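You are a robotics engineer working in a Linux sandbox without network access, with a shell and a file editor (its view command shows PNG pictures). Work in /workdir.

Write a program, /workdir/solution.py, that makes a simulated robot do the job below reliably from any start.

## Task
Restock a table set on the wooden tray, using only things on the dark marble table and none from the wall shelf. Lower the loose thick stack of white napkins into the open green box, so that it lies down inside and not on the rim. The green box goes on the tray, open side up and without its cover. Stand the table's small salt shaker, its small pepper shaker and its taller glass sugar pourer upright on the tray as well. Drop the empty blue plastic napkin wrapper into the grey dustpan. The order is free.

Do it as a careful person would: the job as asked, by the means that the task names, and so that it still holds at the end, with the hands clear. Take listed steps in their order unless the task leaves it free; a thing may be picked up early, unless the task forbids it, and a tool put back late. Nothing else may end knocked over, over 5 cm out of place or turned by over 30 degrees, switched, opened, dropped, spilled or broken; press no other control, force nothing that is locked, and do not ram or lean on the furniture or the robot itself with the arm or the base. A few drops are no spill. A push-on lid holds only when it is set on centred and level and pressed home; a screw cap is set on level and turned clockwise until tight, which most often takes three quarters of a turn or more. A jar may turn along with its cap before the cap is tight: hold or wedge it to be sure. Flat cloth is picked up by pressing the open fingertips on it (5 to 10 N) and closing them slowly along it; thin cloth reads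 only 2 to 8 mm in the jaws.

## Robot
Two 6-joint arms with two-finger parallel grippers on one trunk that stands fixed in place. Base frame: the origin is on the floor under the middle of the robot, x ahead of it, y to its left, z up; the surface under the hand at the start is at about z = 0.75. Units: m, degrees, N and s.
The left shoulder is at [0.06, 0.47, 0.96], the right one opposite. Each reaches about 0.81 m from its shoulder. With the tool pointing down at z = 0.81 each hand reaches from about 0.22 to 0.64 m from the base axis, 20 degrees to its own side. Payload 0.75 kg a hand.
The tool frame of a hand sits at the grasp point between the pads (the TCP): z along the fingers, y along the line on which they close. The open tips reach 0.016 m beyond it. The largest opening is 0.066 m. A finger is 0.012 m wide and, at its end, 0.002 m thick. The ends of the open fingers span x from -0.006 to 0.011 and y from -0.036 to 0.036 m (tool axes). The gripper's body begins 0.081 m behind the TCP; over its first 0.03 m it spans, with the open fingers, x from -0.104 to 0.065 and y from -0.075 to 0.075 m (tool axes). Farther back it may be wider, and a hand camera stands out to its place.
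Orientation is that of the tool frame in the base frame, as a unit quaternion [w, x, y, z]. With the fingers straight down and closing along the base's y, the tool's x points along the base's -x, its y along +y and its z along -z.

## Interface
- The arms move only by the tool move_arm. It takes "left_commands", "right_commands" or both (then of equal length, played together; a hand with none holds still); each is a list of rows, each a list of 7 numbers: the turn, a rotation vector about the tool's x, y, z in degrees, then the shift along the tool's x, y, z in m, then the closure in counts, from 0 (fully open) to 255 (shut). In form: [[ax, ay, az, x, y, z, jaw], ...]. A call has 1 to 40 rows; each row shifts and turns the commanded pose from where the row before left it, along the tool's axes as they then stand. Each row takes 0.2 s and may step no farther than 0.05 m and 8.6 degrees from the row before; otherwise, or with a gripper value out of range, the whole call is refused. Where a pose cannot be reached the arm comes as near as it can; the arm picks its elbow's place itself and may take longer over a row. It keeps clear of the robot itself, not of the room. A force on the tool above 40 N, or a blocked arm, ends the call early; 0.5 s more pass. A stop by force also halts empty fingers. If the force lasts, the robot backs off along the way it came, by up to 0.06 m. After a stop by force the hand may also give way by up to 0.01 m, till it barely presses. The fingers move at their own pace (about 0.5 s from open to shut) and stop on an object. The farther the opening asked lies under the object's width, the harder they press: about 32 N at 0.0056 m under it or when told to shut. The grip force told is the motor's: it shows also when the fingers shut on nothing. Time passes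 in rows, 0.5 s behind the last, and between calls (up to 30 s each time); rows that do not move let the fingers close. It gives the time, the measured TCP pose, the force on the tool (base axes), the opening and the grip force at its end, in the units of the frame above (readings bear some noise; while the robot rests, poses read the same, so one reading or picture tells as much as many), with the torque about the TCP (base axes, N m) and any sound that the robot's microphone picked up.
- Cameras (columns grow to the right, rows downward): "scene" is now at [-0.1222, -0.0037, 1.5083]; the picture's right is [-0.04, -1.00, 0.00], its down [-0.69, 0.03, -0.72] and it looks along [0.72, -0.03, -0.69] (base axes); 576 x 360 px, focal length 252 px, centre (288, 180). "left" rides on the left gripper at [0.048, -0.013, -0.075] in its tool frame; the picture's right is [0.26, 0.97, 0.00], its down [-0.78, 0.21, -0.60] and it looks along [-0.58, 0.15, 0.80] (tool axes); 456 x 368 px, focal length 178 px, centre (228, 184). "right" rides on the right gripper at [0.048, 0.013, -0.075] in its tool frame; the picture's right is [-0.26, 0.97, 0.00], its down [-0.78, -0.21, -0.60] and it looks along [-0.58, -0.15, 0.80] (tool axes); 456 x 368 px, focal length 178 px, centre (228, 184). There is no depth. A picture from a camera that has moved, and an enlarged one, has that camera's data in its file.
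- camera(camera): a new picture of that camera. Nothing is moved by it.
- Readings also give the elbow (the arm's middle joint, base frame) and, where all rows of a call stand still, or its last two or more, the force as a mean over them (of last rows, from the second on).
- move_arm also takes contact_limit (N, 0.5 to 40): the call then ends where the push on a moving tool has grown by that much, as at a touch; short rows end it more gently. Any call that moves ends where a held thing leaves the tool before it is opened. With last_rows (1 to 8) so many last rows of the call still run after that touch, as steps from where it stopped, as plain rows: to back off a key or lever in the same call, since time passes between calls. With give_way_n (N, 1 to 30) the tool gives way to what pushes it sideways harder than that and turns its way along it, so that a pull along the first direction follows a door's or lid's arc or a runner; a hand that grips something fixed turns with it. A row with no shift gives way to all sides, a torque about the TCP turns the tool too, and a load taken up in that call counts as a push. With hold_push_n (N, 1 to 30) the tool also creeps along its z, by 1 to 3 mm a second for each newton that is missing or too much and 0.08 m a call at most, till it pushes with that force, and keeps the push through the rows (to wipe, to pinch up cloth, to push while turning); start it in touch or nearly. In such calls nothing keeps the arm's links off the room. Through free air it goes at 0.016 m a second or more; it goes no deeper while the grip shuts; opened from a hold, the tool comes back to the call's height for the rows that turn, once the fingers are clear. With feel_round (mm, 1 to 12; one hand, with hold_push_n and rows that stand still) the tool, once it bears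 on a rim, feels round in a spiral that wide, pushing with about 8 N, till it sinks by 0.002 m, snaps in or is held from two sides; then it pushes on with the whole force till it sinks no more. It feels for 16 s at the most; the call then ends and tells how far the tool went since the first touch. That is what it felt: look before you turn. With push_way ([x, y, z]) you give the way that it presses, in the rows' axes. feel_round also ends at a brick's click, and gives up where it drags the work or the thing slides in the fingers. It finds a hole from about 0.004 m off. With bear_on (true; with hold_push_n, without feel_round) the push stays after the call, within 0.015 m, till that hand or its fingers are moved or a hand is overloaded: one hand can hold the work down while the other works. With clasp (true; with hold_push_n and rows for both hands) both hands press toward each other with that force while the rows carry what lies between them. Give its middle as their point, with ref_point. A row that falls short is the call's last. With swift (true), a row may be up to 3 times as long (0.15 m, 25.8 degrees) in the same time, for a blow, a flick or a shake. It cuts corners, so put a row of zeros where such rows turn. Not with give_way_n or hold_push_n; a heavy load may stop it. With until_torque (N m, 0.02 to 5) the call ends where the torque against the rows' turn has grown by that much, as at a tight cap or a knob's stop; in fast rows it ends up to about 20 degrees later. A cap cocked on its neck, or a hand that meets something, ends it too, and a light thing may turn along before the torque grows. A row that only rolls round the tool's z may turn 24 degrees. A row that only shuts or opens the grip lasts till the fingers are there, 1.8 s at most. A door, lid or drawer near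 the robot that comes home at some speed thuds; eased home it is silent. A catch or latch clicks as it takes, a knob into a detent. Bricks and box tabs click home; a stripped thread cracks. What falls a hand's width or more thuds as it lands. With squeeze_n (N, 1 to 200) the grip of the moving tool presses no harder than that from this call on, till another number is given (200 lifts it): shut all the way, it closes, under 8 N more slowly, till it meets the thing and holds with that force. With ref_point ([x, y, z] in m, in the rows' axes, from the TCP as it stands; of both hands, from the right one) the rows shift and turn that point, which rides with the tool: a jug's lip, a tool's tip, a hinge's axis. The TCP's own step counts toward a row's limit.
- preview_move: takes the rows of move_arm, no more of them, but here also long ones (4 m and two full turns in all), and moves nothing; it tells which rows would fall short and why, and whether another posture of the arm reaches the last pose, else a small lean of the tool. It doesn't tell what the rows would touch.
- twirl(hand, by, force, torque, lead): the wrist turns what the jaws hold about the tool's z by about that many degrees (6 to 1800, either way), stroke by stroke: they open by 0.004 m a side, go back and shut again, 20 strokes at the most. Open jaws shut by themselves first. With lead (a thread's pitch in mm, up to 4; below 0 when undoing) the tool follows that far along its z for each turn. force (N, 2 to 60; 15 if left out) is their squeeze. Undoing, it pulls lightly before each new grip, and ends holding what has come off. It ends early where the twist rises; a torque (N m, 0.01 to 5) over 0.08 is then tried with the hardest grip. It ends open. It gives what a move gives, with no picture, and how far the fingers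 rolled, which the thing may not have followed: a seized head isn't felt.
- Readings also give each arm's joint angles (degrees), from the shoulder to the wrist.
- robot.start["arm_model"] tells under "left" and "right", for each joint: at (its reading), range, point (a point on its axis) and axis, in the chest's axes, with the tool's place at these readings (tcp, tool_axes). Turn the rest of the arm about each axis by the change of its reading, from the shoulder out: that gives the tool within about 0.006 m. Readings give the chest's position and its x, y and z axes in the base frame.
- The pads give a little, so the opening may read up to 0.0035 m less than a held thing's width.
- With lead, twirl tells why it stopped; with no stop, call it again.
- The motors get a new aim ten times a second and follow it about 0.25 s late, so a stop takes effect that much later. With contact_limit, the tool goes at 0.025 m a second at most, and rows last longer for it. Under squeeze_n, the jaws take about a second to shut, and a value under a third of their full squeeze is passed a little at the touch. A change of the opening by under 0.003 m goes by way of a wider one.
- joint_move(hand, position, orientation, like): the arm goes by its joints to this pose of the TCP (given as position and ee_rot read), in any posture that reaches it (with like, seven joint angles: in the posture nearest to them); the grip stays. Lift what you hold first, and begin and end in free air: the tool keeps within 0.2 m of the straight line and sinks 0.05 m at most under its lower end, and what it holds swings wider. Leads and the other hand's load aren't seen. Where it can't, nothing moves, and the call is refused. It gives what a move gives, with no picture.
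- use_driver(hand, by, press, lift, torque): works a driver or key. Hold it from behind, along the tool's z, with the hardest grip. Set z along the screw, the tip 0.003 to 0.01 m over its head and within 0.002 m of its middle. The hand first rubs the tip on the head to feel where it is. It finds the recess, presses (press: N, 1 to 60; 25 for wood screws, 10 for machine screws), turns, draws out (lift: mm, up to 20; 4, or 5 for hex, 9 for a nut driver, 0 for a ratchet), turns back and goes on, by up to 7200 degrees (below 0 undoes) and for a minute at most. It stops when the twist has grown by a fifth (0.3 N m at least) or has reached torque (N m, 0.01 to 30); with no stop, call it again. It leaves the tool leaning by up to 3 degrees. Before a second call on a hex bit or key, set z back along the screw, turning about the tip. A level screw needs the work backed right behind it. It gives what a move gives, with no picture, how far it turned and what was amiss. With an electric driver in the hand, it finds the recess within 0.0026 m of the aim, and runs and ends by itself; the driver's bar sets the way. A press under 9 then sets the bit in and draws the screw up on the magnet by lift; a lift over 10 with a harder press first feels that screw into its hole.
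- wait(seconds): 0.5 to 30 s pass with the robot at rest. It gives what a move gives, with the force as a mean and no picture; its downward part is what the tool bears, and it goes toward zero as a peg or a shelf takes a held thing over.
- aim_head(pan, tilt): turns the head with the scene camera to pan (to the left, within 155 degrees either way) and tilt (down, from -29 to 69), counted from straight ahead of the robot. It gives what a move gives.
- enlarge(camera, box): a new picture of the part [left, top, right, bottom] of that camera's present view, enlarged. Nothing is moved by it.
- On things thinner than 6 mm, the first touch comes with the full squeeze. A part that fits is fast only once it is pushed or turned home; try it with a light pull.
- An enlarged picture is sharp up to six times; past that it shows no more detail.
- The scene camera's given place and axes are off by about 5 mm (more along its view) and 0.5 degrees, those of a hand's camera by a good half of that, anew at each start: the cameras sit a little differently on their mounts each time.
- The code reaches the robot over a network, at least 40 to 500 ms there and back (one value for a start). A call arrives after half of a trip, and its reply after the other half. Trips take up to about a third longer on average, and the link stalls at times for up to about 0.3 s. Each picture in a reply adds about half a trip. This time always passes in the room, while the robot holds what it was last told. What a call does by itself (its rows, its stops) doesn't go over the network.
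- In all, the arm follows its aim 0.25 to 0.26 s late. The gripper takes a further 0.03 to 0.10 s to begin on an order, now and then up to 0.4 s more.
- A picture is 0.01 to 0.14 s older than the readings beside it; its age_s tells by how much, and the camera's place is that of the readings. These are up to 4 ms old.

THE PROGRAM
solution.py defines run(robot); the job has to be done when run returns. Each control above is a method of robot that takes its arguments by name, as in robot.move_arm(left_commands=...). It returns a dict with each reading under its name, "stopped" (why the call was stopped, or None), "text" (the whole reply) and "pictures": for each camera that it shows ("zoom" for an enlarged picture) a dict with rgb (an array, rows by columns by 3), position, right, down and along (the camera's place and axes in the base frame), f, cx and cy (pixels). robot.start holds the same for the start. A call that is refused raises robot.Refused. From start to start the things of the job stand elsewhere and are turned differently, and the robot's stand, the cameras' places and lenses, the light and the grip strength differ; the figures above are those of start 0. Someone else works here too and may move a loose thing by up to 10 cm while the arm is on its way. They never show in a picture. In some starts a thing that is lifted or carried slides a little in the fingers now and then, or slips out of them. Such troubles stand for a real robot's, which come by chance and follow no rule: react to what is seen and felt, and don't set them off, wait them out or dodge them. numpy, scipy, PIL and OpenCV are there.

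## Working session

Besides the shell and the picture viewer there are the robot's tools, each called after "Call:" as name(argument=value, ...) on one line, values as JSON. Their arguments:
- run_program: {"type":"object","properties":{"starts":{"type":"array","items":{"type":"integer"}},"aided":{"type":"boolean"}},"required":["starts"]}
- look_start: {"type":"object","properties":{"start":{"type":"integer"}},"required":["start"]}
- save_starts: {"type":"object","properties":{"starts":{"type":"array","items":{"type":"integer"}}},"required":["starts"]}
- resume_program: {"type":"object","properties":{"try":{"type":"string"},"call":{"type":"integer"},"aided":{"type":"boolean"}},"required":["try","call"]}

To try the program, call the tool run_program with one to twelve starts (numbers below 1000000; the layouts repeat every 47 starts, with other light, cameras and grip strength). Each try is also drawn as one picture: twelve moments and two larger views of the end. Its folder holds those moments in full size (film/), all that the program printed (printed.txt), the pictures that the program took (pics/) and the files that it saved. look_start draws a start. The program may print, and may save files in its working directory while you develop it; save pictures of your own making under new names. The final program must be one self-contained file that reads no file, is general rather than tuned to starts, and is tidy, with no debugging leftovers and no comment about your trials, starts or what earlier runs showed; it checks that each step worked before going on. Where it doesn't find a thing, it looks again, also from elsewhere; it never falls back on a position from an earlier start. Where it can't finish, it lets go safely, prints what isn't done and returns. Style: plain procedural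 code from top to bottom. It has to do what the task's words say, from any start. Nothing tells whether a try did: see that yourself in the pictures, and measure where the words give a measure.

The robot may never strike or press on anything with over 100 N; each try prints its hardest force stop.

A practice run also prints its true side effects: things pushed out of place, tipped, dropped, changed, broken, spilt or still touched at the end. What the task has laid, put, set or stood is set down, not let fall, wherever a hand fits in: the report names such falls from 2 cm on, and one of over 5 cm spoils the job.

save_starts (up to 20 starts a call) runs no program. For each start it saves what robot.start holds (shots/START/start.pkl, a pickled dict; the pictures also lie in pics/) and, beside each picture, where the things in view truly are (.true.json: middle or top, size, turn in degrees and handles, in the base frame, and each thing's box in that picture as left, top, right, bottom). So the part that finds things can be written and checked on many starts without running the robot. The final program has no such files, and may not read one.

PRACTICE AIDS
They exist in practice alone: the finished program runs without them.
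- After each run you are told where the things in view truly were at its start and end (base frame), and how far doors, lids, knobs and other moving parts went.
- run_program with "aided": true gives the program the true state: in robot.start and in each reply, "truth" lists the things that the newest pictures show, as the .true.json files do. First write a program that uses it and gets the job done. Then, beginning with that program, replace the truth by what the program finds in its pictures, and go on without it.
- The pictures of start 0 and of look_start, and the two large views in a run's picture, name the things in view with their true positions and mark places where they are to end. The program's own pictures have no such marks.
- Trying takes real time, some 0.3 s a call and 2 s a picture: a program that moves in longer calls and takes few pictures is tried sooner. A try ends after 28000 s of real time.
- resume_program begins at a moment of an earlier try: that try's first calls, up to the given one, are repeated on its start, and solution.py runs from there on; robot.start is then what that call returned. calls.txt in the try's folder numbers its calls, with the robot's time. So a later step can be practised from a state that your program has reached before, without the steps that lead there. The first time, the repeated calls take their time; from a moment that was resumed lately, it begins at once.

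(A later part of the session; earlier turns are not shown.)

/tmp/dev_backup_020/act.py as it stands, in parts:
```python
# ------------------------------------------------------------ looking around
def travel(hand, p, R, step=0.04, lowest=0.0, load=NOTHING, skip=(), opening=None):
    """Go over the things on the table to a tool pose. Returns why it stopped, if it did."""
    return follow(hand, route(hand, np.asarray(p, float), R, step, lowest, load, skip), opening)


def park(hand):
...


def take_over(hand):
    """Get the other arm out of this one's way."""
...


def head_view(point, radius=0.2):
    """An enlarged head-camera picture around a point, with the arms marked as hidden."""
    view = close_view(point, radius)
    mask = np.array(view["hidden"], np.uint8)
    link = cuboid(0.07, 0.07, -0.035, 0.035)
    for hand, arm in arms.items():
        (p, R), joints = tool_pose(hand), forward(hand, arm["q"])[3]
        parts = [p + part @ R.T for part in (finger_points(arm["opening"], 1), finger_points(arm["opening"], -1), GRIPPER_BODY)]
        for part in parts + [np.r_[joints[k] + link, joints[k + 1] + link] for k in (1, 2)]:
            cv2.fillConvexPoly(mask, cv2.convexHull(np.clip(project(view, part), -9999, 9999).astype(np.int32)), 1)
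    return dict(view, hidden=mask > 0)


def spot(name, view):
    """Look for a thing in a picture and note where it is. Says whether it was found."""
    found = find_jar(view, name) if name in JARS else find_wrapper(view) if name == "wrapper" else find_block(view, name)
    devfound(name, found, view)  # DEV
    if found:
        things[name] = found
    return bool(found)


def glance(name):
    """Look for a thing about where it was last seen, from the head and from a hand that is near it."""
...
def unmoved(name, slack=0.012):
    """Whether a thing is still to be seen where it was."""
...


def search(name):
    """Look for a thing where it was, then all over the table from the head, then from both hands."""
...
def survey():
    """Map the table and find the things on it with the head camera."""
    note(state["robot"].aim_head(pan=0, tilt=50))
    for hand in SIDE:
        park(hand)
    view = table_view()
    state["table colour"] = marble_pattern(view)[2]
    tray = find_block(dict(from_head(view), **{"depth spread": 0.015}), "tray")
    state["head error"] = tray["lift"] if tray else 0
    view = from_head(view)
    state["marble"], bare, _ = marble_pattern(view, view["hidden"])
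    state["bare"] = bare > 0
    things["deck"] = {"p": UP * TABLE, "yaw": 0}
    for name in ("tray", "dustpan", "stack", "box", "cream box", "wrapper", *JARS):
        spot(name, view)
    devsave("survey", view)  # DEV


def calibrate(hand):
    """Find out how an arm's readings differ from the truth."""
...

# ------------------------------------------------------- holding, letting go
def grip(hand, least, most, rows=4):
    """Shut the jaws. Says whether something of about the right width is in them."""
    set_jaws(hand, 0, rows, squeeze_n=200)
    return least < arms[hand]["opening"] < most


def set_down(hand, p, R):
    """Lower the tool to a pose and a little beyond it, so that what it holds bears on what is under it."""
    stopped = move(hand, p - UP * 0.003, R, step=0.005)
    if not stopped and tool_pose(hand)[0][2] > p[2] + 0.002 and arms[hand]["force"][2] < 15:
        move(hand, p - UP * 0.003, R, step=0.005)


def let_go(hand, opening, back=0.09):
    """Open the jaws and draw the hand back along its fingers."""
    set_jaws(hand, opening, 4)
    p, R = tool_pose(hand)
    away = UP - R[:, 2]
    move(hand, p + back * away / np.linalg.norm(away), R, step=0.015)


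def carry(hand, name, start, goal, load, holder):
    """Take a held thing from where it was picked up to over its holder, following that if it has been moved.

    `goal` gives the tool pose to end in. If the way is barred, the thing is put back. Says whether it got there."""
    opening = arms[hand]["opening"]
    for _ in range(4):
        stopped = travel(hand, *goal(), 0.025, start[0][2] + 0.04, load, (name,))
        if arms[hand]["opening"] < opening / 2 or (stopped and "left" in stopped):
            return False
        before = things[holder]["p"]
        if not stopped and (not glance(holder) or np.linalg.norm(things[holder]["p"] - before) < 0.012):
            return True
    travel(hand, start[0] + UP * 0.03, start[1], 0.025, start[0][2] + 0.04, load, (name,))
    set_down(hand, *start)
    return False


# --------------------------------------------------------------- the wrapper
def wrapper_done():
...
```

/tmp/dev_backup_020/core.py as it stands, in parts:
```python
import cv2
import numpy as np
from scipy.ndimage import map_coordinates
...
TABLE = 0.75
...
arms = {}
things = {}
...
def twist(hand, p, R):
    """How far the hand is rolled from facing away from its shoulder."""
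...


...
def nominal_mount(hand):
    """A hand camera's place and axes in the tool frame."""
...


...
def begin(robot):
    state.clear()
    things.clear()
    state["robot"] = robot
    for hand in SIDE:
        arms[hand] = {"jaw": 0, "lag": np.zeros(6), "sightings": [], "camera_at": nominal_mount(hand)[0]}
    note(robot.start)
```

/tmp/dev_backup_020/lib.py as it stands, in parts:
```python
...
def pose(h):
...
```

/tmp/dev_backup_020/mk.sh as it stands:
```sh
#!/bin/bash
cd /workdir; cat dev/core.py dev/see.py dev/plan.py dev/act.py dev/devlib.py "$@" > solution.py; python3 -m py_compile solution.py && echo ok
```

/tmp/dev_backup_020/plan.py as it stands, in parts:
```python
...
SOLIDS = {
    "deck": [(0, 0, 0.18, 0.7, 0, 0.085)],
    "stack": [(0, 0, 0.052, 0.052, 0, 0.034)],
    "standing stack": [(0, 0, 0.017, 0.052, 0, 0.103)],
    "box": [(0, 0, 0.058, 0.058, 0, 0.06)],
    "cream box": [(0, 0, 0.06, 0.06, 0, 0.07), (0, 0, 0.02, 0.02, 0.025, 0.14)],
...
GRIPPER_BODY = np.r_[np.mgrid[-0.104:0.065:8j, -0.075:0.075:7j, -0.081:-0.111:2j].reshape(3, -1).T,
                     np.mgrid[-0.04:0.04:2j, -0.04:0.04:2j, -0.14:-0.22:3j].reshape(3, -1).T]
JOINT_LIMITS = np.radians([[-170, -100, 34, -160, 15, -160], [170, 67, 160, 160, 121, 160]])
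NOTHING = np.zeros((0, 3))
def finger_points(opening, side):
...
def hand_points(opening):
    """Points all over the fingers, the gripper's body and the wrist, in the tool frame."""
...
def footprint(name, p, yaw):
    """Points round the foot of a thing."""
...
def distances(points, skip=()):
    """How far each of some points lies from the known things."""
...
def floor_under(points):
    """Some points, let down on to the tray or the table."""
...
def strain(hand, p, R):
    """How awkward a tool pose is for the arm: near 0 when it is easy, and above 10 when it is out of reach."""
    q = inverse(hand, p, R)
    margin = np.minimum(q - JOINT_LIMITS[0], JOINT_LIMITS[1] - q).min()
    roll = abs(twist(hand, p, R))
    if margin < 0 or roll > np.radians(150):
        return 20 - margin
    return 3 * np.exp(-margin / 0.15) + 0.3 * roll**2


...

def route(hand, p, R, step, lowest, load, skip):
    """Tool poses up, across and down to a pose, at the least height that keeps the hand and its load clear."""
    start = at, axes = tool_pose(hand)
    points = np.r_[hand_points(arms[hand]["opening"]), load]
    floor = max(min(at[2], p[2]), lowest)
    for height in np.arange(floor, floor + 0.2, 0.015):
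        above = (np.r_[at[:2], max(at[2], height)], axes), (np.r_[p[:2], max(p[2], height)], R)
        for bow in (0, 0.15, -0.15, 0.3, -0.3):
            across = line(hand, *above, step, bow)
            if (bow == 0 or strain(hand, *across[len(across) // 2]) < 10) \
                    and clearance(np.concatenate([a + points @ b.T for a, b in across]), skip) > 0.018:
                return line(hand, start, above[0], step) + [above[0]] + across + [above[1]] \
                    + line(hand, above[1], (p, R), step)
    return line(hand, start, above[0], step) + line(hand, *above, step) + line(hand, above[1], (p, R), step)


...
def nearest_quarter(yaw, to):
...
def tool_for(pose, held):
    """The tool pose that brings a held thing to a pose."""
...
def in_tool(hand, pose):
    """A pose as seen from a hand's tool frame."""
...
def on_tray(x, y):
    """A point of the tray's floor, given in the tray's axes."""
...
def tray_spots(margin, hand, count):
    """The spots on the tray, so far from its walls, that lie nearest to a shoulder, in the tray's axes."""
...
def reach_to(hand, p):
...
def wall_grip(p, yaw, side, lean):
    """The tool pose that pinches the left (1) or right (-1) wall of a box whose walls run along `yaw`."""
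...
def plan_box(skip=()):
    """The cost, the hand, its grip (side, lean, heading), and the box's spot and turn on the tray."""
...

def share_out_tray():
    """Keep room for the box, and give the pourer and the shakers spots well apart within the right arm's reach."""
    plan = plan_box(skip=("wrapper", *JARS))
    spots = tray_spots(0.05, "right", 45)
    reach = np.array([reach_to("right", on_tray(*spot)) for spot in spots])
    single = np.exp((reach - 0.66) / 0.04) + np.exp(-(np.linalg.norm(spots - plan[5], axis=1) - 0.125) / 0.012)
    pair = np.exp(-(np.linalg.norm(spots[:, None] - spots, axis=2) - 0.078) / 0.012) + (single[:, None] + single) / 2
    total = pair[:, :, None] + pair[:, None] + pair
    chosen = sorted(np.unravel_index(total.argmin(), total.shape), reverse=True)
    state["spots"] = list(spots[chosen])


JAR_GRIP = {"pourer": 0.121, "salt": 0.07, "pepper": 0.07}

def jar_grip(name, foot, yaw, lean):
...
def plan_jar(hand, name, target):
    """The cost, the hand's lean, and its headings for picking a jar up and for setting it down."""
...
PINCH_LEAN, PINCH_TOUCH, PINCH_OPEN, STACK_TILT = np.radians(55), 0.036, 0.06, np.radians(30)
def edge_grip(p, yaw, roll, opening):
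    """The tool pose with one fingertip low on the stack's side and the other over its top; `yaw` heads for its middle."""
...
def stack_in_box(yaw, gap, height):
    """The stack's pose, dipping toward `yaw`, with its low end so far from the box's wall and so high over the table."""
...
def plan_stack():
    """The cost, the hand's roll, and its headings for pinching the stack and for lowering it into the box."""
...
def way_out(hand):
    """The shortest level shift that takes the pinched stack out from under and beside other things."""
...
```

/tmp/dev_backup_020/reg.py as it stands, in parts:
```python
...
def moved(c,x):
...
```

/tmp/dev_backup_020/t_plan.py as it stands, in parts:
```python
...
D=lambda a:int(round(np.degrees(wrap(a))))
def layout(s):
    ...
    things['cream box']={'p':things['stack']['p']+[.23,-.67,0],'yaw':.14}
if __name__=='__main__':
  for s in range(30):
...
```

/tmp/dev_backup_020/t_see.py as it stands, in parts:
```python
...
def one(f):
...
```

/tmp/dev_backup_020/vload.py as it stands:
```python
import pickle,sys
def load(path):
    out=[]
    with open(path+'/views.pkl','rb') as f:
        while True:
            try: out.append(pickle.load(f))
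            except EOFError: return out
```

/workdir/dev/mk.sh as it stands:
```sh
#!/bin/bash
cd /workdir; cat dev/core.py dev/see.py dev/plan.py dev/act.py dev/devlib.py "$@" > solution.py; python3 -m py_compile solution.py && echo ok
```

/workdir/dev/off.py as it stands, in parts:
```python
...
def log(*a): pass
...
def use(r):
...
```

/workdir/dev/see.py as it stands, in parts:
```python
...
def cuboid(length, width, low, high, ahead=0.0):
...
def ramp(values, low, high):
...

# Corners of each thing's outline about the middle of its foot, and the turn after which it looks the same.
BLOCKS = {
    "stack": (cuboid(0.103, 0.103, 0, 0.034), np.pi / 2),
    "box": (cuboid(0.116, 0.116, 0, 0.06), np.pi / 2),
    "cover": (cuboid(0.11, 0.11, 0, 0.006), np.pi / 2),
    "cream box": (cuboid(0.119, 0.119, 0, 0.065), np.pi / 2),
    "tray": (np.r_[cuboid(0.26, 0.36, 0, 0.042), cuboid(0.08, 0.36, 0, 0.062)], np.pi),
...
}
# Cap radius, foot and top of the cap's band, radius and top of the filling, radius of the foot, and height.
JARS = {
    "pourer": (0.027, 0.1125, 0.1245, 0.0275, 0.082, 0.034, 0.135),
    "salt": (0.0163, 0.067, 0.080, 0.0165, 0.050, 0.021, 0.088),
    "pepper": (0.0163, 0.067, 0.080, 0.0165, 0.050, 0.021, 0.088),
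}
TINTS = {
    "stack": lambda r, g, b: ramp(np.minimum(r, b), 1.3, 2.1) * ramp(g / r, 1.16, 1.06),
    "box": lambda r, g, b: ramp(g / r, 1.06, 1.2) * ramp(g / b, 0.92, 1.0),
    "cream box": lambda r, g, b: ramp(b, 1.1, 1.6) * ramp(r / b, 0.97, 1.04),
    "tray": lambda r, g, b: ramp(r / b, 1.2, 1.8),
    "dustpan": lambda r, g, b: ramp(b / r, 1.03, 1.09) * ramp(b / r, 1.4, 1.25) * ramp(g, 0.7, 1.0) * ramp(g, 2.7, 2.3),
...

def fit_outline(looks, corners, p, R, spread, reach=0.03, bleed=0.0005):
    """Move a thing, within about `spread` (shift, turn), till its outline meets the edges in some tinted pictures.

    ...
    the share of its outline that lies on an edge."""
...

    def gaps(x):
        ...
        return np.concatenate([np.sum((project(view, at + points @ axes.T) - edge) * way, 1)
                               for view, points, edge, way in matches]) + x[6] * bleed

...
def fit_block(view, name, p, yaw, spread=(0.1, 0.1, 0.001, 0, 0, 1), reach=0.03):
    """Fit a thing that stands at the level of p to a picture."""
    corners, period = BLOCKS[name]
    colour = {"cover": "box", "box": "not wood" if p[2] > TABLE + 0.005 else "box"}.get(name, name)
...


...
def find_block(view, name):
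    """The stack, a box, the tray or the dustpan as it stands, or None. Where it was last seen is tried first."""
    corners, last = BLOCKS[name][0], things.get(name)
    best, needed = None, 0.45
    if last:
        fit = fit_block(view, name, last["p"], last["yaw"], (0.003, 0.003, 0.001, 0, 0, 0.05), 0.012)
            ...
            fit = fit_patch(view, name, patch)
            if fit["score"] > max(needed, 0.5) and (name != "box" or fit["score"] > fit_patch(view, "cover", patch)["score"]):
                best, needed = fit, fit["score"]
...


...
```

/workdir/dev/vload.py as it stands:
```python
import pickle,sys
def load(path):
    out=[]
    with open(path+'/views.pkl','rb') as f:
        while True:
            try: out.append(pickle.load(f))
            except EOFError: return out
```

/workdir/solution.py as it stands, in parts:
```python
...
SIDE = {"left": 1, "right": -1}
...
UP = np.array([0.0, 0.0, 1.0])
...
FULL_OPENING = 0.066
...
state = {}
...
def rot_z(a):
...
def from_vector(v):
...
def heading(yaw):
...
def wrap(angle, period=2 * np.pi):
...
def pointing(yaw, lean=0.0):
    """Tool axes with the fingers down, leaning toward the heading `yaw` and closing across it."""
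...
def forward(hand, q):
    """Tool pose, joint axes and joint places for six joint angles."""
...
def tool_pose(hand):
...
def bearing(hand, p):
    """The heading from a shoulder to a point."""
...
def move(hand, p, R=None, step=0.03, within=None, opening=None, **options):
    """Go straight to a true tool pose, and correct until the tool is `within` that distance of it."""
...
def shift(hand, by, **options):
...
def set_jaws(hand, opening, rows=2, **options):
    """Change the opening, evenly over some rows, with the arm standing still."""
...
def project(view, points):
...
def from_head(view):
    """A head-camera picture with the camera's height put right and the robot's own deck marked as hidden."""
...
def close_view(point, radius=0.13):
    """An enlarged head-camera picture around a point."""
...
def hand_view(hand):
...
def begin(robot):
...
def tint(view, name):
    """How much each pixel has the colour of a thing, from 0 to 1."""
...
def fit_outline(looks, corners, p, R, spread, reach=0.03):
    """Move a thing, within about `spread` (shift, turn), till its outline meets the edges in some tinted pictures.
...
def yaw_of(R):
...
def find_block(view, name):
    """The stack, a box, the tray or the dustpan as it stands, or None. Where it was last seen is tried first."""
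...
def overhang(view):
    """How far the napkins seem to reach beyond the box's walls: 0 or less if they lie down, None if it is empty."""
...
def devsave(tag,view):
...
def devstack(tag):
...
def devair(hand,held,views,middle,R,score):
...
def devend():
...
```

View /workdir/dev/g.png

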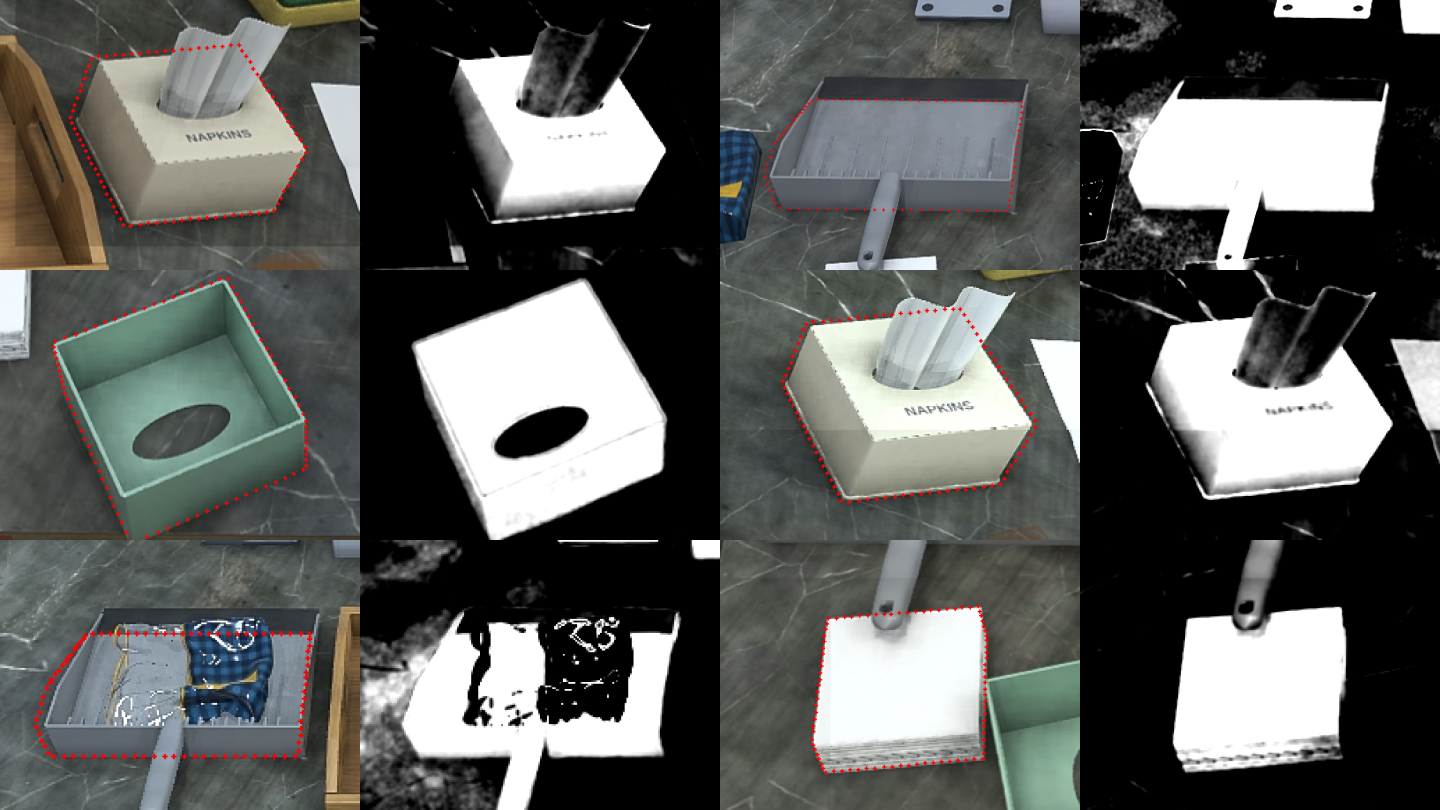

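```bash
cd /workdir && cat > dev/t2.py <<'E'
exec(open('/workdir/dev/off.py').read())
import glob
R=[load(d[:-10]) for d in sorted(glob.glob('runs/020*/views.pkl')+glob.glob('runs/015*/views.pkl'))]
def sc(n,k=0):
    o=[]
    for rs in R:
        r=rs[k]
        if n not in r['things'] or (k and r['tag']!='end'): continue
        v=use(r); b=things[n]; v.pop('cream box',0); o.append(fit_block(v,n,b['p'],b['yaw'],reach=.012)['score'])
    return np.array(o)
def pan(wb,wt,wf,hf,xm,hb):
    return np.array([[x,s*w/2,z] for x,w,z in((-.083,wb,0),(-.083,wt,hb),(xm,wt+.006,hb),(.088,wf,hf),(.088,wf,0)) for s in(-1,1)])
for a in [(.245,.245,.245,.004,-.033,.05),(.235,.235,.245,.004,-.033,.05),(.228,.228,.24,.004,-.033,.05),(.222,.222,.24,.004,-.033,.05),(.228,.228,.245,.004,0,.05),(.228,.228,.24,.004,0,.05),(.228,.228,.24,.004,.03,.04),(.232,.232,.24,.004,0,.05),(.228,.228,.235,.004,0,.05)]:
    BLOCKS['dustpan']=(pan(*a),2*np.pi); print(a,sc('dustpan').mean().round(2),sc('dustpan').min().round(2),sc('dustpan',-1).round(2))
for name,t in dict(old=TINTS['cream box'],a=lambda r,g,b:ramp(g,1.1,1.4)*ramp(r/b,.97,1.04)*ramp(r/b,1.5,1.3),b=lambda r,g,b:ramp(r,1.1,1.4)*ramp(r/b,1.5,1.3),c=lambda r,g,b:ramp(r,1.15,1.5)*ramp(r/b,.97,1.04)*ramp(r/g,1.3,1.2)).items():
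    TINTS['cream box']=t
    for sh in (cuboid(.119,.119,0,.065),np.r_[cuboid(.119,.119,0,.005),cuboid(.116,.116,0,.065)]):
        BLOCKS['cream box']=(sh,np.pi/2); print(name,sc('cream box').round(2))
E
python3 dev/t2.py
```

```text
(0.245, 0.245, 0.245, 0.004, -0.033, 0.05) 0.7 0.61 [0.46 0.38 0.54 0.44 0.34 0.43 0.41 0.52]
(0.235, 0.235, 0.245, 0.004, -0.033, 0.05) 0.83 0.7 [0.48 0.57 0.67 0.5  0.37 0.51 0.49 0.61]
(0.228, 0.228, 0.24, 0.004, -0.033, 0.05) 0.69 0.63 [0.39 0.43 0.48 0.42 0.36 0.39 0.42 0.48]
(0.222, 0.222, 0.24, 0.004, -0.033, 0.05) 0.69 0.59 [0.39 0.38 0.53 0.42 0.26 0.39 0.38 0.5 ]
(0.228, 0.228, 0.245, 0.004, 0, 0.05) 0.74 0.66 [0.42 0.43 0.58 0.44 0.36 0.44 0.46 0.57]
(0.228, 0.228, 0.24, 0.004, 0, 0.05) 0.7 0.64 [0.4  0.39 0.52 0.46 0.28 0.37 0.43 0.52]
(0.228, 0.228, 0.24, 0.004, 0.03, 0.04) 0.7 0.64 [0.37 0.38 0.52 0.46 0.36 0.42 0.47 0.54]
(0.232, 0.232, 0.24, 0.004, 0, 0.05) 0.76 0.64 [0.43 0.46 0.62 0.48 0.37 0.34 0.43 0.57]
(0.228, 0.228, 0.235, 0.004, 0, 0.05) 0.69 0.62 [0.37 0.39 0.52 0.46 0.24 0.36 0.43 0.52]
old [0.56 0.49 0.54 0.69 0.48 0.74 0.46 0.52]
old [0.6  0.6  0.61 0.74 0.57 0.77 0.54 0.6 ]
a [0.63 0.72 0.68 0.77 0.53 0.77 0.61 0.7 ]
a [0.67 0.68 0.71 0.79 0.63 0.8  0.66 0.71]
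b [0.71 0.72 0.74 0.8  0.6  0.8  0.7  0.77]
b [0.71 0.71 0.76 0.8  0.64 0.81 0.71 0.74]
c [0.66 0.72 0.7  0.78 0.53 0.79 0.57 0.71]
c [0.69 0.71 0.73 0.79 0.63 0.8  0.67 0.72]
```

```bash
cd /workdir && python3 - <<'E'
s=open('dev/see.py').read()
a=s.index("# Corners of each thing's"); b=s.index("# Cap radius")
s=s[:a]+'''# Each thing's corners about the middle of its foot, the turn after which it looks the same, and how much of its
# outline has to be seen.
BLOCKS = {
    "stack": (cuboid(0.103, 0.103, 0, 0.034), np.pi / 2, 0.55),
    "box": (cuboid(0.116, 0.116, 0, 0.06), np.pi / 2, 0.45),
    "cover": (cuboid(0.11, 0.11, 0, 0.006), np.pi / 2, 0.5),
    "cream box": (np.r_[cuboid(0.119, 0.119, 0, 0.005), cuboid(0.116, 0.116, 0, 0.065)], np.pi / 2, 0.45),
    "tray": (np.r_[cuboid(0.26, 0.36, 0, 0.042), cuboid(0.08, 0.36, 0, 0.062)], np.pi, 0.5),
    "dustpan": (np.r_[cuboid(0.002, 0.245, 0, 0.004, 0.087), cuboid(0.05, 0.237, 0, 0.05, -0.058)], 2 * np.pi, 0.35),
}
'''+s[b:]
s=s.replace('''    "cream box": lambda r, g, b: ramp(b, 1.1, 1.6) * ramp(r / b, 0.97, 1.04),''','''    "cream box": lambda r, g, b: ramp(r, 1.15, 1.5) * ramp(r / b, 0.97, 1.04) * ramp(r / g, 1.3, 1.2),''')
s=s.replace("corners, period = BLOCKS[name]","corners, period, _ = BLOCKS[name]")
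s=s.replace('''    corners, last = BLOCKS[name][0], things.get(name)
    best, needed = None, 0.45
''','''    corners, _, needed = BLOCKS[name]
    best, last = None, things.get(name)
''').replace('fit["score"] > max(needed, 0.5) and','fit["score"] > needed and')
s=s.replace(", reach=0.03, bleed=0.0005):",", reach):").replace("x[6] * bleed","x[6] * 0.0005")
open('dev/see.py','w').write(s)

s=open('dev/core.py').read()
s=s.replace('''"sightings": [], "camera_at": nominal_mount(hand)[0]}''','''"sightings": [], "camera_at": nominal_mount(hand)[0], "load": NOTHING}''')
open('dev/core.py','w').write(s)

s=open('dev/plan.py').read()
s=s.replace('''    margin = np.minimum(q - JOINT_LIMITS[0], JOINT_LIMITS[1] - q).min()
    roll = abs(twist(hand, p, R))
    if margin < 0 or roll > np.radians(150):
        return 20 - margin
    return 3 * np.exp(-margin / 0.15) + 0.3 * roll**2
''','''    margins = np.minimum(q - JOINT_LIMITS[0], JOINT_LIMITS[1] - q)
    roll = abs(twist(hand, p, R))
    if margins.min() < 0 or roll > np.radians(150):
        return 20 - margins.min()
    return 3 * np.exp(-margins.min() / 0.15) + 3 * np.exp(-margins[2] / 0.25) + 0.3 * roll**2
''')
s=s.replace("def route(hand, p, R, step, lowest, load, skip):","def route(hand, p, R, step, lowest):")
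s=s.replace('''np.r_[hand_points(arms[hand]["opening"]), load]''','''np.r_[hand_points(arms[hand]["opening"]), arms[hand]["load"]]''')
s=s.replace("for a, b in across]), skip) > 0.018","for a, b in across])) > 0.018")
a=s.index('def share_out_tray'); b=s.index('JAR_GRIP = ')
s=s[:a]+'''def is_on_tray(name):
    return name in things and things[name]["p"][2] > TABLE + 0.005


def jar_spot(name):
    """A spot on the tray for a jar that leaves room, nearer to the right arm, for those to come, and for the box."""
    waiting = [other for other in JARS if other != name and not is_on_tray(other)]
    spots = tray_spots(0.05, "right", 55)
    points = np.array([on_tray(*spot) for spot in spots])
    reach = np.array([reach_to("right", p) for p in points])
    single = np.exp((reach - 0.66) / 0.04) + np.exp(-(distances(points, (name, "tray")) - 0.055) / 0.012)
    plan = plan_box(skip=("wrapper", name, *waiting)) if "box" in things and not is_on_tray("box") else None
    if plan:
        single += np.exp(-(np.linalg.norm(spots - plan[5], axis=1) - 0.125) / 0.012)
    close = np.exp(-(np.linalg.norm(spots[:, None] - spots, axis=2) - 0.078) / 0.012)
    sets = np.array(list(combinations(range(len(spots)), len(waiting) + 1)))
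    total = single[sets].sum(1)
    for a, b in combinations(range(len(waiting) + 1), 2):
        total += close[sets[:, a], sets[:, b]] * (1 + BEHIND * np.exp((reach[sets[:, a]] - reach[sets[:, b]]) / 0.03))
    return spots[sets[total.argmin(), -1]]


BEHIND = 3
'''+s[b:]
open('dev/plan.py','w').write(s)
s=open('dev/core.py').read()
s=s.replace("import cv2\n","from itertools import combinations\n\nimport cv2\n",1)
open('dev/core.py','w').write(s)
s=open('dev/t_plan.py').read()
s=s[:s.index("if __name__")]+'''def one(a):
    global BEHIND
    s,BEHIND=a
    layout(s); t=time.time(); out=f'{s:2d} '; cs=[]
    del things['wrapper']
    for n in JARS:
        spot=jar_spot(n); c,l,a,b=plan_jar('right',n,on_tray(*spot)); out+=f'{n[:2]} c{c:.1f} l{D(l)} | '; things[n]={'p':on_tray(*spot),'yaw':0}; cs.append(c)
    c,r,a,b=plan_stack(); out+=f'stk c{c:.1f} r{D(r)} {D(a)} {D(b)} | '; del things['stack']; cs.append(c)
    c,h,side,l,a,spot,turn=plan_box(); c-=10*reach_to("left",on_tray(*spot)); out+=f'box {h[0]} c{c:.1f} s{side} l{D(l)} {D(a)} {(spot*1000).round().astype(int)} {D(turn+things["tray"]["yaw"])}'; cs.append(c)
    P=[things[n]['p'] for n in JARS]; cs.append(min(np.linalg.norm(P[i]-P[j]) for i,j in((0,1),(0,2),(1,2)))*1000)
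    return out+f' {time.time()-t:.1f}s',cs
if __name__=='__main__':
  from multiprocessing import Pool
  for B in map(float,sys.argv[1:]):
    o=Pool(2).map(one,[(s,B) for s in range(30)]); c=np.array([x[1] for x in o])
    print(B,'mean',c.mean(0),'max',c.max(0),'min gap',c[:,-1].min())
    for x in o:
        if max(x[1][:5])>6: print(x[0])
'''
open('dev/t_plan.py','w').write(s)
E
time python3 dev/t_plan.py 0 3
```

```text
0.0 mean [ 3.425  2.867  2.54   3.596  3.596 75.742] max [ 5.661  4.775  5.143  6.196  5.481 87.158] min gap 60.86140904638266
19 po c4.6 l50 | sa c3.8 l30 | pe c2.1 l20 | stk c6.2 r90 7 -27 | box r c5.5 s-1 l40 -27 [ 28 -46] -2 2.0s
25 po c2.2 l30 | sa c2.2 l10 | pe c3.7 l0 | stk c6.2 r-90 -83 -166 | box r c3.3 s-1 l30 104 [ 28 -77] -5 2.9s
3.0 mean [ 3.434  2.956  2.47   3.596  3.568 76.458] max [ 5.661  4.775  5.053  6.196  5.481 87.158] min gap 66.76076692189801
19 po c4.6 l50 | sa c3.8 l30 | pe c2.1 l20 | stk c6.2 r90 7 -27 | box r c5.5 s-1 l40 -27 [ 28 -46] -2 2.0s
25 po c2.2 l30 | sa c2.2 l10 | pe c3.7 l0 | stk c6.2 r-90 -83 -166 | box r c3.3 s-1 l30 104 [ 28 -77] -5 3.3s
real	1m19.672s
user	2m32.206s
sys	0m0.196s
```

```bash
cd /workdir && python3 - <<'E'
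s=open('dev/plan.py').read()
s=s.replace("total += close[sets[:, a], sets[:, b]] * (1 + BEHIND * np.exp((reach[sets[:, a]] - reach[sets[:, b]]) / 0.03))","total += 2.5 * close[sets[:, a], sets[:, b]]").replace("BEHIND = 3\n","")
open('dev/plan.py','w').write(s)
s=open('dev/act.py').read()
s=s.replace('''def travel(hand, p, R, step=0.04, lowest=0.0, load=NOTHING, skip=(), opening=None):''','''def travel(hand, p, R, step=0.04, lowest=0.0, opening=None):''').replace("step, lowest, load, skip), opening)","step, lowest), opening)")
a=s.index('def head_view'); b=s.index('def spot(')
s=s[:a]+'''def hide(view, points):
    """Mark the part of a picture that a convex thing covers as hidden."""
    hull = cv2.convexHull(np.clip(project(view, points), -9999, 9999).astype(np.int32))
    return dict(view, hidden=cv2.fillConvexPoly(view["hidden"].astype(np.uint8), hull, 1) > 0)


def head_view(point, radius=0.2, loads=True):
    """An enlarged head-camera picture around a point, with the arms and what they hold marked as hidden."""
    view = close_view(point, radius)
    link = cuboid(0.07, 0.07, -0.035, 0.035)
    for hand, arm in arms.items():
        (p, R), joints = tool_pose(hand), forward(hand, arm["q"])[3]
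        parts = [finger_points(arm["opening"], 1), finger_points(arm["opening"], -1), GRIPPER_BODY]
        if loads and len(arm["load"]):
            parts.append(arm["load"] + 0.12 * (arm["load"] - arm["load"].mean(0)))
        for part in parts:
            view = hide(view, p + part @ R.T)
        for k in (1, 2):
            view = hide(view, np.r_[joints[k] + link, joints[k + 1] + link])
    return view


'''+s[b:]
s=s.replace('''    tray = find_block(dict(from_head(view), **{"depth spread": 0.015}), "tray")
    state["head error"] = tray["lift"] if tray else 0
''','''    tray = find_block(from_head(view), "tray")
    if tray:
        state["head error"] = fit_block(from_head(view), "tray", tray["p"], tray["yaw"], (0.1, 0.1, 0.02, 0, 0, 1), 0.015)["lift"]
        log("head error", state["head error"], tray["score"])  # DEV
''')
a=s.index('# ------------------------------------------------------- holding')
s=s[:a]+'''# ------------------------------------------------------- holding, letting go
def grip(hand, least, most, rows=4):
    """Shut the jaws. Says whether something of about the right width is in them."""
    set_jaws(hand, 0, rows, squeeze_n=200)
    return least < arms[hand]["opening"] < most


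def holding(hand):
    return arms[hand]["opening"] > 0.0006


def let_go(hand, opening, back=0.09):
    """Open the jaws and draw the hand back and up."""
    set_jaws(hand, opening, 4)
    p, R = tool_pose(hand)
    away = UP - R[:, 2]
    move(hand, p + back * away / np.linalg.norm(away), R, step=0.015)


def hold_as(hand, name, held):
    """Note that a thing is in a hand, in that pose."""
    things.pop(name, None)
    ring = footprint(name, np.zeros(3), 0)
    arms[hand]["load"] = held[0] + np.r_[ring, ring + UP * SOLIDS[name][0][5]] @ held[1].T


def leave(hand, name, held):
    """Note that a held thing now stands under the hand."""
    at, axes = tool_pose(hand)
    things[name] = {"p": floor_under(at + axes @ held[0]), "yaw": yaw_of(axes @ held[1])}
    arms[hand]["load"] = NOTHING


def carry(hand, goal, holder):
    """Take a held thing to the tool pose `goal()` over its holder, following that if it is moved. Says if it got there."""
    lowest = tool_pose(hand)[0][2] + 0.03
    for _ in range(4):
        stopped = travel(hand, *goal(), 0.025, lowest)
        if not holding(hand):
            return False
        before = things[holder]["p"]
        if not stopped and (not glance(holder) or np.linalg.norm(things[holder]["p"] - before) < 0.012):
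            return holding(hand)
    return False


def set_down(hand, p, R):
    """Lower the tool to a pose and a little beyond it, till what it holds bears on something. Says if it got down."""
    for allowed in (0.002, 0.012, 0.012):
        move(hand, p - UP * 0.003, R, step=0.005)
        if tool_pose(hand)[0][2] - p[2] < (0.012 if arms[hand]["force"][2] > 15 else allowed):
            return True
    return False


def put_back(hand, p, R):
    """Set down what the hand still holds where it was picked up."""
    if holding(hand):
        travel(hand, p + UP * 0.03, R, 0.025, tool_pose(hand)[0][2] + 0.01)
        set_down(hand, p, R)


def put_on_tray(hand, name, held, spot, turn, opening):
    """Carry a gripped thing to a spot on the tray, turned so far from the tray's own heading, and set it down."""
    def over(height):
        return tool_for((on_tray(*spot) + UP * height, rot_z(things["tray"]["yaw"] + turn)), held)

    start = tool_pose(hand)
    hold_as(hand, name, held)
    arrived = carry(hand, lambda: over(0.062), "tray")
    if arrived:
        move(hand, *over(0.045), step=0.012, within=0.002)
    if not (arrived and holding(hand) and set_down(hand, *over(0))):
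        put_back(hand, *start)
    leave(hand, name, held)
    let_go(hand, opening)


# --------------------------------------------------------------- the wrapper
def wrapper_in_pan():
    pan = things["dustpan"]
    x, y, _ = (things["wrapper"]["p"] - pan["p"]) @ rot_z(pan["yaw"])
    log("wrapper in pan", round(x * 1000), round(y * 1000))  # DEV
    return -0.04 < x < 0.055 and abs(y) < 0.05


def drop_wrapper(attempt):
    """Pinch the wrapper up from the table and let it fall into the dustpan."""
    hand, wrapper = "left", things["wrapper"]
    take_over(hand)
    offset, turn = (([-0.024, 0.022, 0], -5), ([-0.055, 0.005, 0], 80))[attempt % 2]
    offset = rot_z(wrapper["yaw"]) @ offset + UP * 0.018
    p, R = wrapper["p"] + offset, pointing(wrap(wrapper["yaw"] + np.radians(turn) + 0.7, np.pi) - 0.7)
    if travel(hand, p + UP * 0.1, R, opening=FULL_OPENING) or not unmoved("wrapper", 0.025):
        return
    if move(hand, p + UP * 0.05, R, within=0.003) or not unmoved("wrapper", 0.025):
        return
    move(hand, p, R, step=0.008)
    if grip(hand, 0.0003, 0.03, 10) and not move(hand, p + UP * 0.1, R, step=0.015):
        glance("dustpan")
        pan = things["dustpan"]
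        p = pan["p"] + 0.004 * heading(pan["yaw"]) + offset
        tilts = [from_vector(np.cross(heading(bearing(hand, p)), UP) * lean) @ R for lean in np.radians(np.arange(0, 41, 4))]
        R = next((tilted for tilted in tilts if strain(hand, p + UP * 0.1, tilted) < 4), tilts[-1])
        if not move(hand, p + UP * 0.1, R, step=0.02):
            move(hand, p + UP * 0.045, R, step=0.012)
    things["wrapper"]["p"] = floor_under(tool_pose(hand)[0] - offset)
    let_go(hand, FULL_OPENING, 0.12)
    park(hand)


# ------------------------------------------------------ shakers and the pourer
def stand_jar(name):
    """Take a shaker or the pourer by its cap and stand it on the tray."""
    hand, spot = "right", jar_spot(name)
    take_over(hand)
    effort, lean, yaw, end_yaw = plan_jar(hand, name, on_tray(*spot))
    log("plan", name, round(effort, 1), np.degrees([lean, yaw, end_yaw]))  # DEV
    p, R = jar_grip(name, things[name]["p"], yaw, lean)
    if effort > 25 or travel(hand, p - 0.1 * R[:, 2], R, opening=FULL_OPENING) or not unmoved(name):
        return
    p, R = jar_grip(name, things[name]["p"], yaw, lean)
    if move(hand, p - 0.045 * R[:, 2], R, step=0.015, within=0.003) or not unmoved(name):
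        return
    p, R = jar_grip(name, things[name]["p"], yaw, lean)
    move(hand, p - 0.038 * R[:, 2], R, within=0.002)
    width = 2 * JARS[name][0]
    if move(hand, p, R, step=0.008, within=0.003) or not grip(hand, width - 0.008, width + 0.01):
        return let_go(hand, FULL_OPENING)
    foot, axes = in_tool(hand, (things[name]["p"], rot_z(yaw)))
    put_on_tray(hand, name, (foot * [1, 0, 1], axes), spot, end_yaw - things["tray"]["yaw"], min(width + 0.02, FULL_OPENING))


# ----------------------------------------------------------------- the stack
def stack_lies_in_box():
    view = head_view(things["box"]["p"] + UP * 0.04, 0.11)
    state["overhang"] = overhang(view)
    log("overhang", state["overhang"]); devsave("in box", view); devstack("check")  # DEV
    if state["overhang"] is None:
        return False
    things.pop("stack", None)
    return state["overhang"] < 0


def pinch_stack(hand, roll, yaw):
    """Pinch the stack's edge between its side and its top. Returns its pose in the hand, or None."""
    def pinch(opening, back=0.0):
        along = nearest_quarter(things["stack"]["yaw"], yaw)
        return edge_grip(things["stack"]["p"] - heading(along) * back, along, roll, opening)

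    p, R = pinch(PINCH_OPEN, 0.018)
    if travel(hand, p + UP * 0.05, R, opening=PINCH_OPEN) or not unmoved("stack"):
        return None
    p, R = pinch(PINCH_OPEN, 0.018)
    if move(hand, p + UP * 0.015, R, step=0.015, within=0.002) or not unmoved("stack"):
        return None
    if not (move(hand, *pinch(PINCH_OPEN, 0.018), step=0.005) or move(hand, *pinch(PINCH_OPEN), step=0.005)):
        move(hand, *pinch(PINCH_TOUCH), step=0.002, opening=PINCH_TOUCH)
        if grip(hand, 0.012, 0.03):
            return in_tool(hand, (things["stack"]["p"], rot_z(nearest_quarter(things["stack"]["yaw"], yaw))))
    return let_go(hand, PINCH_OPEN)


def measure_stack(hand, held):
    """The held stack's pose in the hand as both cameras see it. The box is looked at, too."""
    views = [hand_view(hand)]
    at, axes = tool_pose(hand)
    R = axes @ held[1]
    middle = at + axes @ held[0] + 0.017 * R[:, 2]
    views.append(head_view(middle - UP * 0.03, 0.13, loads=False))
    shape = BLOCKS["stack"][0] - UP * 0.017
    middle, R, score = fit_outline([(view, tint(view, "stack")) for view in views], shape, middle, R,
                                   np.array([0.008] * 3 + [0.15] * 3), 0.015)
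    spot("box", hide(views[1], middle + 1.08 * shape @ R.T))
    devair(hand, held, views, middle, R, score)  # DEV
    return in_tool(hand, (middle - 0.017 * R[:, 2], R)) if score > 0.5 else held


def lower_stack():
    """Pinch the stack by an edge and lower it into the box, far end first."""
    def dipped(gap, height):
        return tool_for(stack_in_box(nearest_quarter(things["box"]["yaw"], state["dip"]), gap, height), held)

    hand = "left"
    take_over(hand)
    effort, roll, yaw, state["dip"] = plan_stack()
    log("plan stack", round(effort, 1), np.degrees([roll, yaw, state["dip"]]))  # DEV
    held = pinch_stack(hand, roll, yaw) if effort < 25 else None
    if held is None:
        return
    devstack("gripped")  # DEV
    shift(hand, way_out(hand) + UP * 0.004, step=0.008)
    start = tool_pose(hand)
    hold_as(hand, "stack", held)
    ready = False
    if carry(hand, lambda: dipped(0.07, 0.085), "box"):
        held = measure_stack(hand, held)
        for _ in range(3):
            p, R = dipped(0.008, 0.074)
            move(hand, p, R, step=0.015, within=0.003)
            held = measure_stack(hand, held)
            ready = holding(hand) and np.linalg.norm(dipped(0.008, 0.074)[0] - p) < 0.006
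            if ready or not holding(hand):
                break
    if not ready:
        put_back(hand, *start)
        leave(hand, "stack", held)
        return let_go(hand, PINCH_OPEN)
    move(hand, *dipped(0.008, 0.068), step=0.005, within=0.0015)
    devstack("over")  # DEV
    for gap, height in ((0.006, 0.023), (-0.002, 0.02), (-0.002, 0.002)):
        if move(hand, *dipped(gap, height), step=0.004):
            break
        devstack(f"{gap} {height}")  # DEV
    leave(hand, "stack", held)
    p, R = tool_pose(hand)
    p = p + R[:, 1] * np.sign(R[2, 1]) * 0.004
    move(hand, p, R, step=0.001, opening=PINCH_TOUCH)
    devstack("opened")  # DEV
    move(hand, p - 0.09 * R[:, 2], R, step=0.01)


def press_stack():
    """Press the high end of the stack down into the box with the fingertips."""
    hand, box = "left", things["box"]
    take_over(hand)
    yaw = nearest_quarter(box["yaw"], state.get("dip", -np.pi / 2))
    R = pointing(yaw, np.radians(10))
    p = box["p"] - heading(yaw) * 0.034 + UP * 0.052
    if travel(hand, p + UP * 0.06, R, opening=0.03) or not unmoved("box"):
        return
    move(hand, p + UP * 0.05, R, within=0.002)
    move(hand, p + heading(yaw) * 0.004, R, step=0.005)
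    devstack("pressed")  # DEV
    move(hand, p + UP * 0.1 - heading(yaw) * 0.03, R, step=0.015)


# ------------------------------------------------------------------- the box
def box_on_tray():
    tray = things["tray"]
    edge = (footprint("box", things["box"]["p"], things["box"]["yaw"]) - tray["p"]) @ rot_z(tray["yaw"])
    return np.all(np.abs(edge[:, :2]) < [0.12, 0.17])


def move_box():
    """Take the box by one wall and set it on the tray."""
    plan = plan_box()
    if plan is None or plan[0] > 30:
        return
    _, hand, side, lean, yaw, spot, turn = plan
    log("plan box", round(plan[0], 1), hand, side, np.degrees([lean, yaw, turn + things["tray"]["yaw"]]), spot)  # DEV
    take_over(hand)
    p, R = wall_grip(things["box"]["p"], yaw, side, lean)
    if travel(hand, p + UP * 0.06, R, opening=0.03) or not unmoved("box"):
        return
    if move(hand, p + UP * 0.027, R, step=0.015, within=0.002) or not unmoved("box"):
        return
    yaw = nearest_quarter(things["box"]["yaw"], yaw)
    if move(hand, *wall_grip(things["box"]["p"], yaw, side, lean), step=0.008, within=0.002) or not grip(hand, 0.0006, 0.008):
        return let_go(hand, 0.025)
    put_on_tray(hand, "box", in_tool(hand, (things["box"]["p"], rot_z(yaw))), spot, turn, 0.025)
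    park(hand)


# ------------------------------------------------------------------- the job
# For each thing: what has to be found for it, and the step in words.
STEPS = {
    "wrapper": (("dustpan", "wrapper"), "drop the wrapper into the dustpan"),
    "pourer": (("tray", "pourer"), "stand the sugar pourer on the tray"),
    "salt": (("tray", "salt"), "stand the salt shaker on the tray"),
    "pepper": (("tray", "pepper"), "stand the pepper shaker on the tray"),
    "stack": (("box",), "lay the napkins into the green box"),
    "box": (("tray", "box"), "set the green box on the tray"),
}


def is_done(name):
    if name in JARS:
        return is_on_tray(name)
    return {"wrapper": wrapper_in_pan, "stack": stack_lies_in_box, "box": box_on_tray}[name]()


def work_on(name, attempt):
    log("=====", name, attempt)  # DEV
    if name == "wrapper":
        drop_wrapper(attempt)
    elif name in JARS:
        stand_jar(name)
    elif name == "box":
        move_box()
    elif state["overhang"] is not None:
        press_stack()
    elif search("stack"):
        lower_stack()


def finish(name, attempts):
    """Look, and work on a thing till it is seen to be where it belongs. Says whether it is."""
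    for attempt in range(attempts + 1):
        if not all(search(needed) for needed in STEPS[name][0]):
            return False
        if is_done(name):
            return True
        if attempt < attempts:
            work_on(name, attempt)
    return False


def run(robot):
    begin(robot)
    survey()
    for hand in ("right", "left"):
        take_over(hand)
        calibrate(hand)
    for name in DEV.get("jobs", STEPS):
        finish(name, 4)
    log("FINAL")  # DEV
    for hand in SIDE:
        park(hand)
    missing = [name for name in DEV.get("jobs", STEPS) if not finish(name, 2)]
    for hand in SIDE:
        park(hand)
    print("Not done: " + "; ".join(STEPS[name][1] for name in missing) if missing else "All done.")
    devend()  # DEV
'''
s=s.replace("def spot(name, view)","def find(name, view)")
import re
s=re.sub(r'(?<![_\w])spot\((name|"box"),',r'find(\1,',s)
open('dev/act.py','w').write(s)
E
grep -n "spot(" dev/act.py; bash dev/mk.sh; python3 -m pyflakes solution.py 2>/dev/null | head; cat > dev/t2.py <<'E'
exec(open('/workdir/dev/off.py').read())
import glob,pickle
for f in sorted(glob.glob('runs/011*/survey.pkl')):
    d=pickle.load(open(f,'rb')); v=from_head(d['view']); state['table colour']=d['colour']; things.clear(); state['head error']=0
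    t=find_block(v,'tray'); l=fit_block(v,'tray',t['p'],t['yaw'],(.1,.1,.02,0,0,1),.015); state['head error']=l['lift']; v=from_head(d['view']); state['head error']=0
    print(f[5:15],round(t['score'],2),round(l['lift']*1000,1),round(l['score'],2),[(n,(lambda b:b and round(float(b['score']),2))(find_block(v,n))) for n in('tray','dustpan','stack','box','cream box')])
E
python3 dev/t2.py
```

```text
230:    hand, spot = "right", jar_spot(name)
ok
011_start0 0.94 2.6 0.98 [('tray', 0.96), ('dustpan', 0.82), ('stack', 0.97), ('box', 1.0), ('cream box', 0.69)]
011_start1 0.94 -9.4 0.96 [('tray', 0.96), ('dustpan', 0.87), ('stack', 0.99), ('box', 1.0), ('cream box', 0.66)]
011_start2 0.96 9.3 0.96 [('tray', 0.96), ('dustpan', 0.89), ('stack', 0.97), ('box', 1.0), ('cream box', 0.73)]
011_start3 1.0 -5.2 1.0 [('tray', 1.0), ('dustpan', 0.86), ('stack', 0.97), ('box', 1.0), ('cream box', 0.79)]
011_start4 0.99 -2.2 0.99 [('tray', 0.99), ('dustpan', 0.72), ('stack', 0.97), ('box', 0.84), ('cream box', 0.64)]
011_start5 0.91 1.0 0.91 [('tray', 0.91), ('dustpan', 0.66), ('stack', 1.0), ('box', 1.0), ('cream box', 0.73)]
011_start6 0.98 -5.1 0.98 [('tray', 0.98), ('dustpan', 0.82), ('stack', 0.96), ('box', 1.0), ('cream box', 0.8)]
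011_start7 0.99 -1.7 0.99 [('tray', 0.99), ('dustpan', 0.88), ('stack', 0.97), ('box', 1.0), ('cream box', 0.68)]
011_start8 0.96 3.2 0.96 [('tray', 0.96), ('dustpan', 0.81), ('stack', 0.86), ('box', 1.0), ('cream box', 0.67)]
011_start9 0.98 5.7 0.98 [('tray', 0.98), ('dustpan', 0.87), ('stack', 0.97), ('box', 0.97), ('cream box', 0.72)]
```

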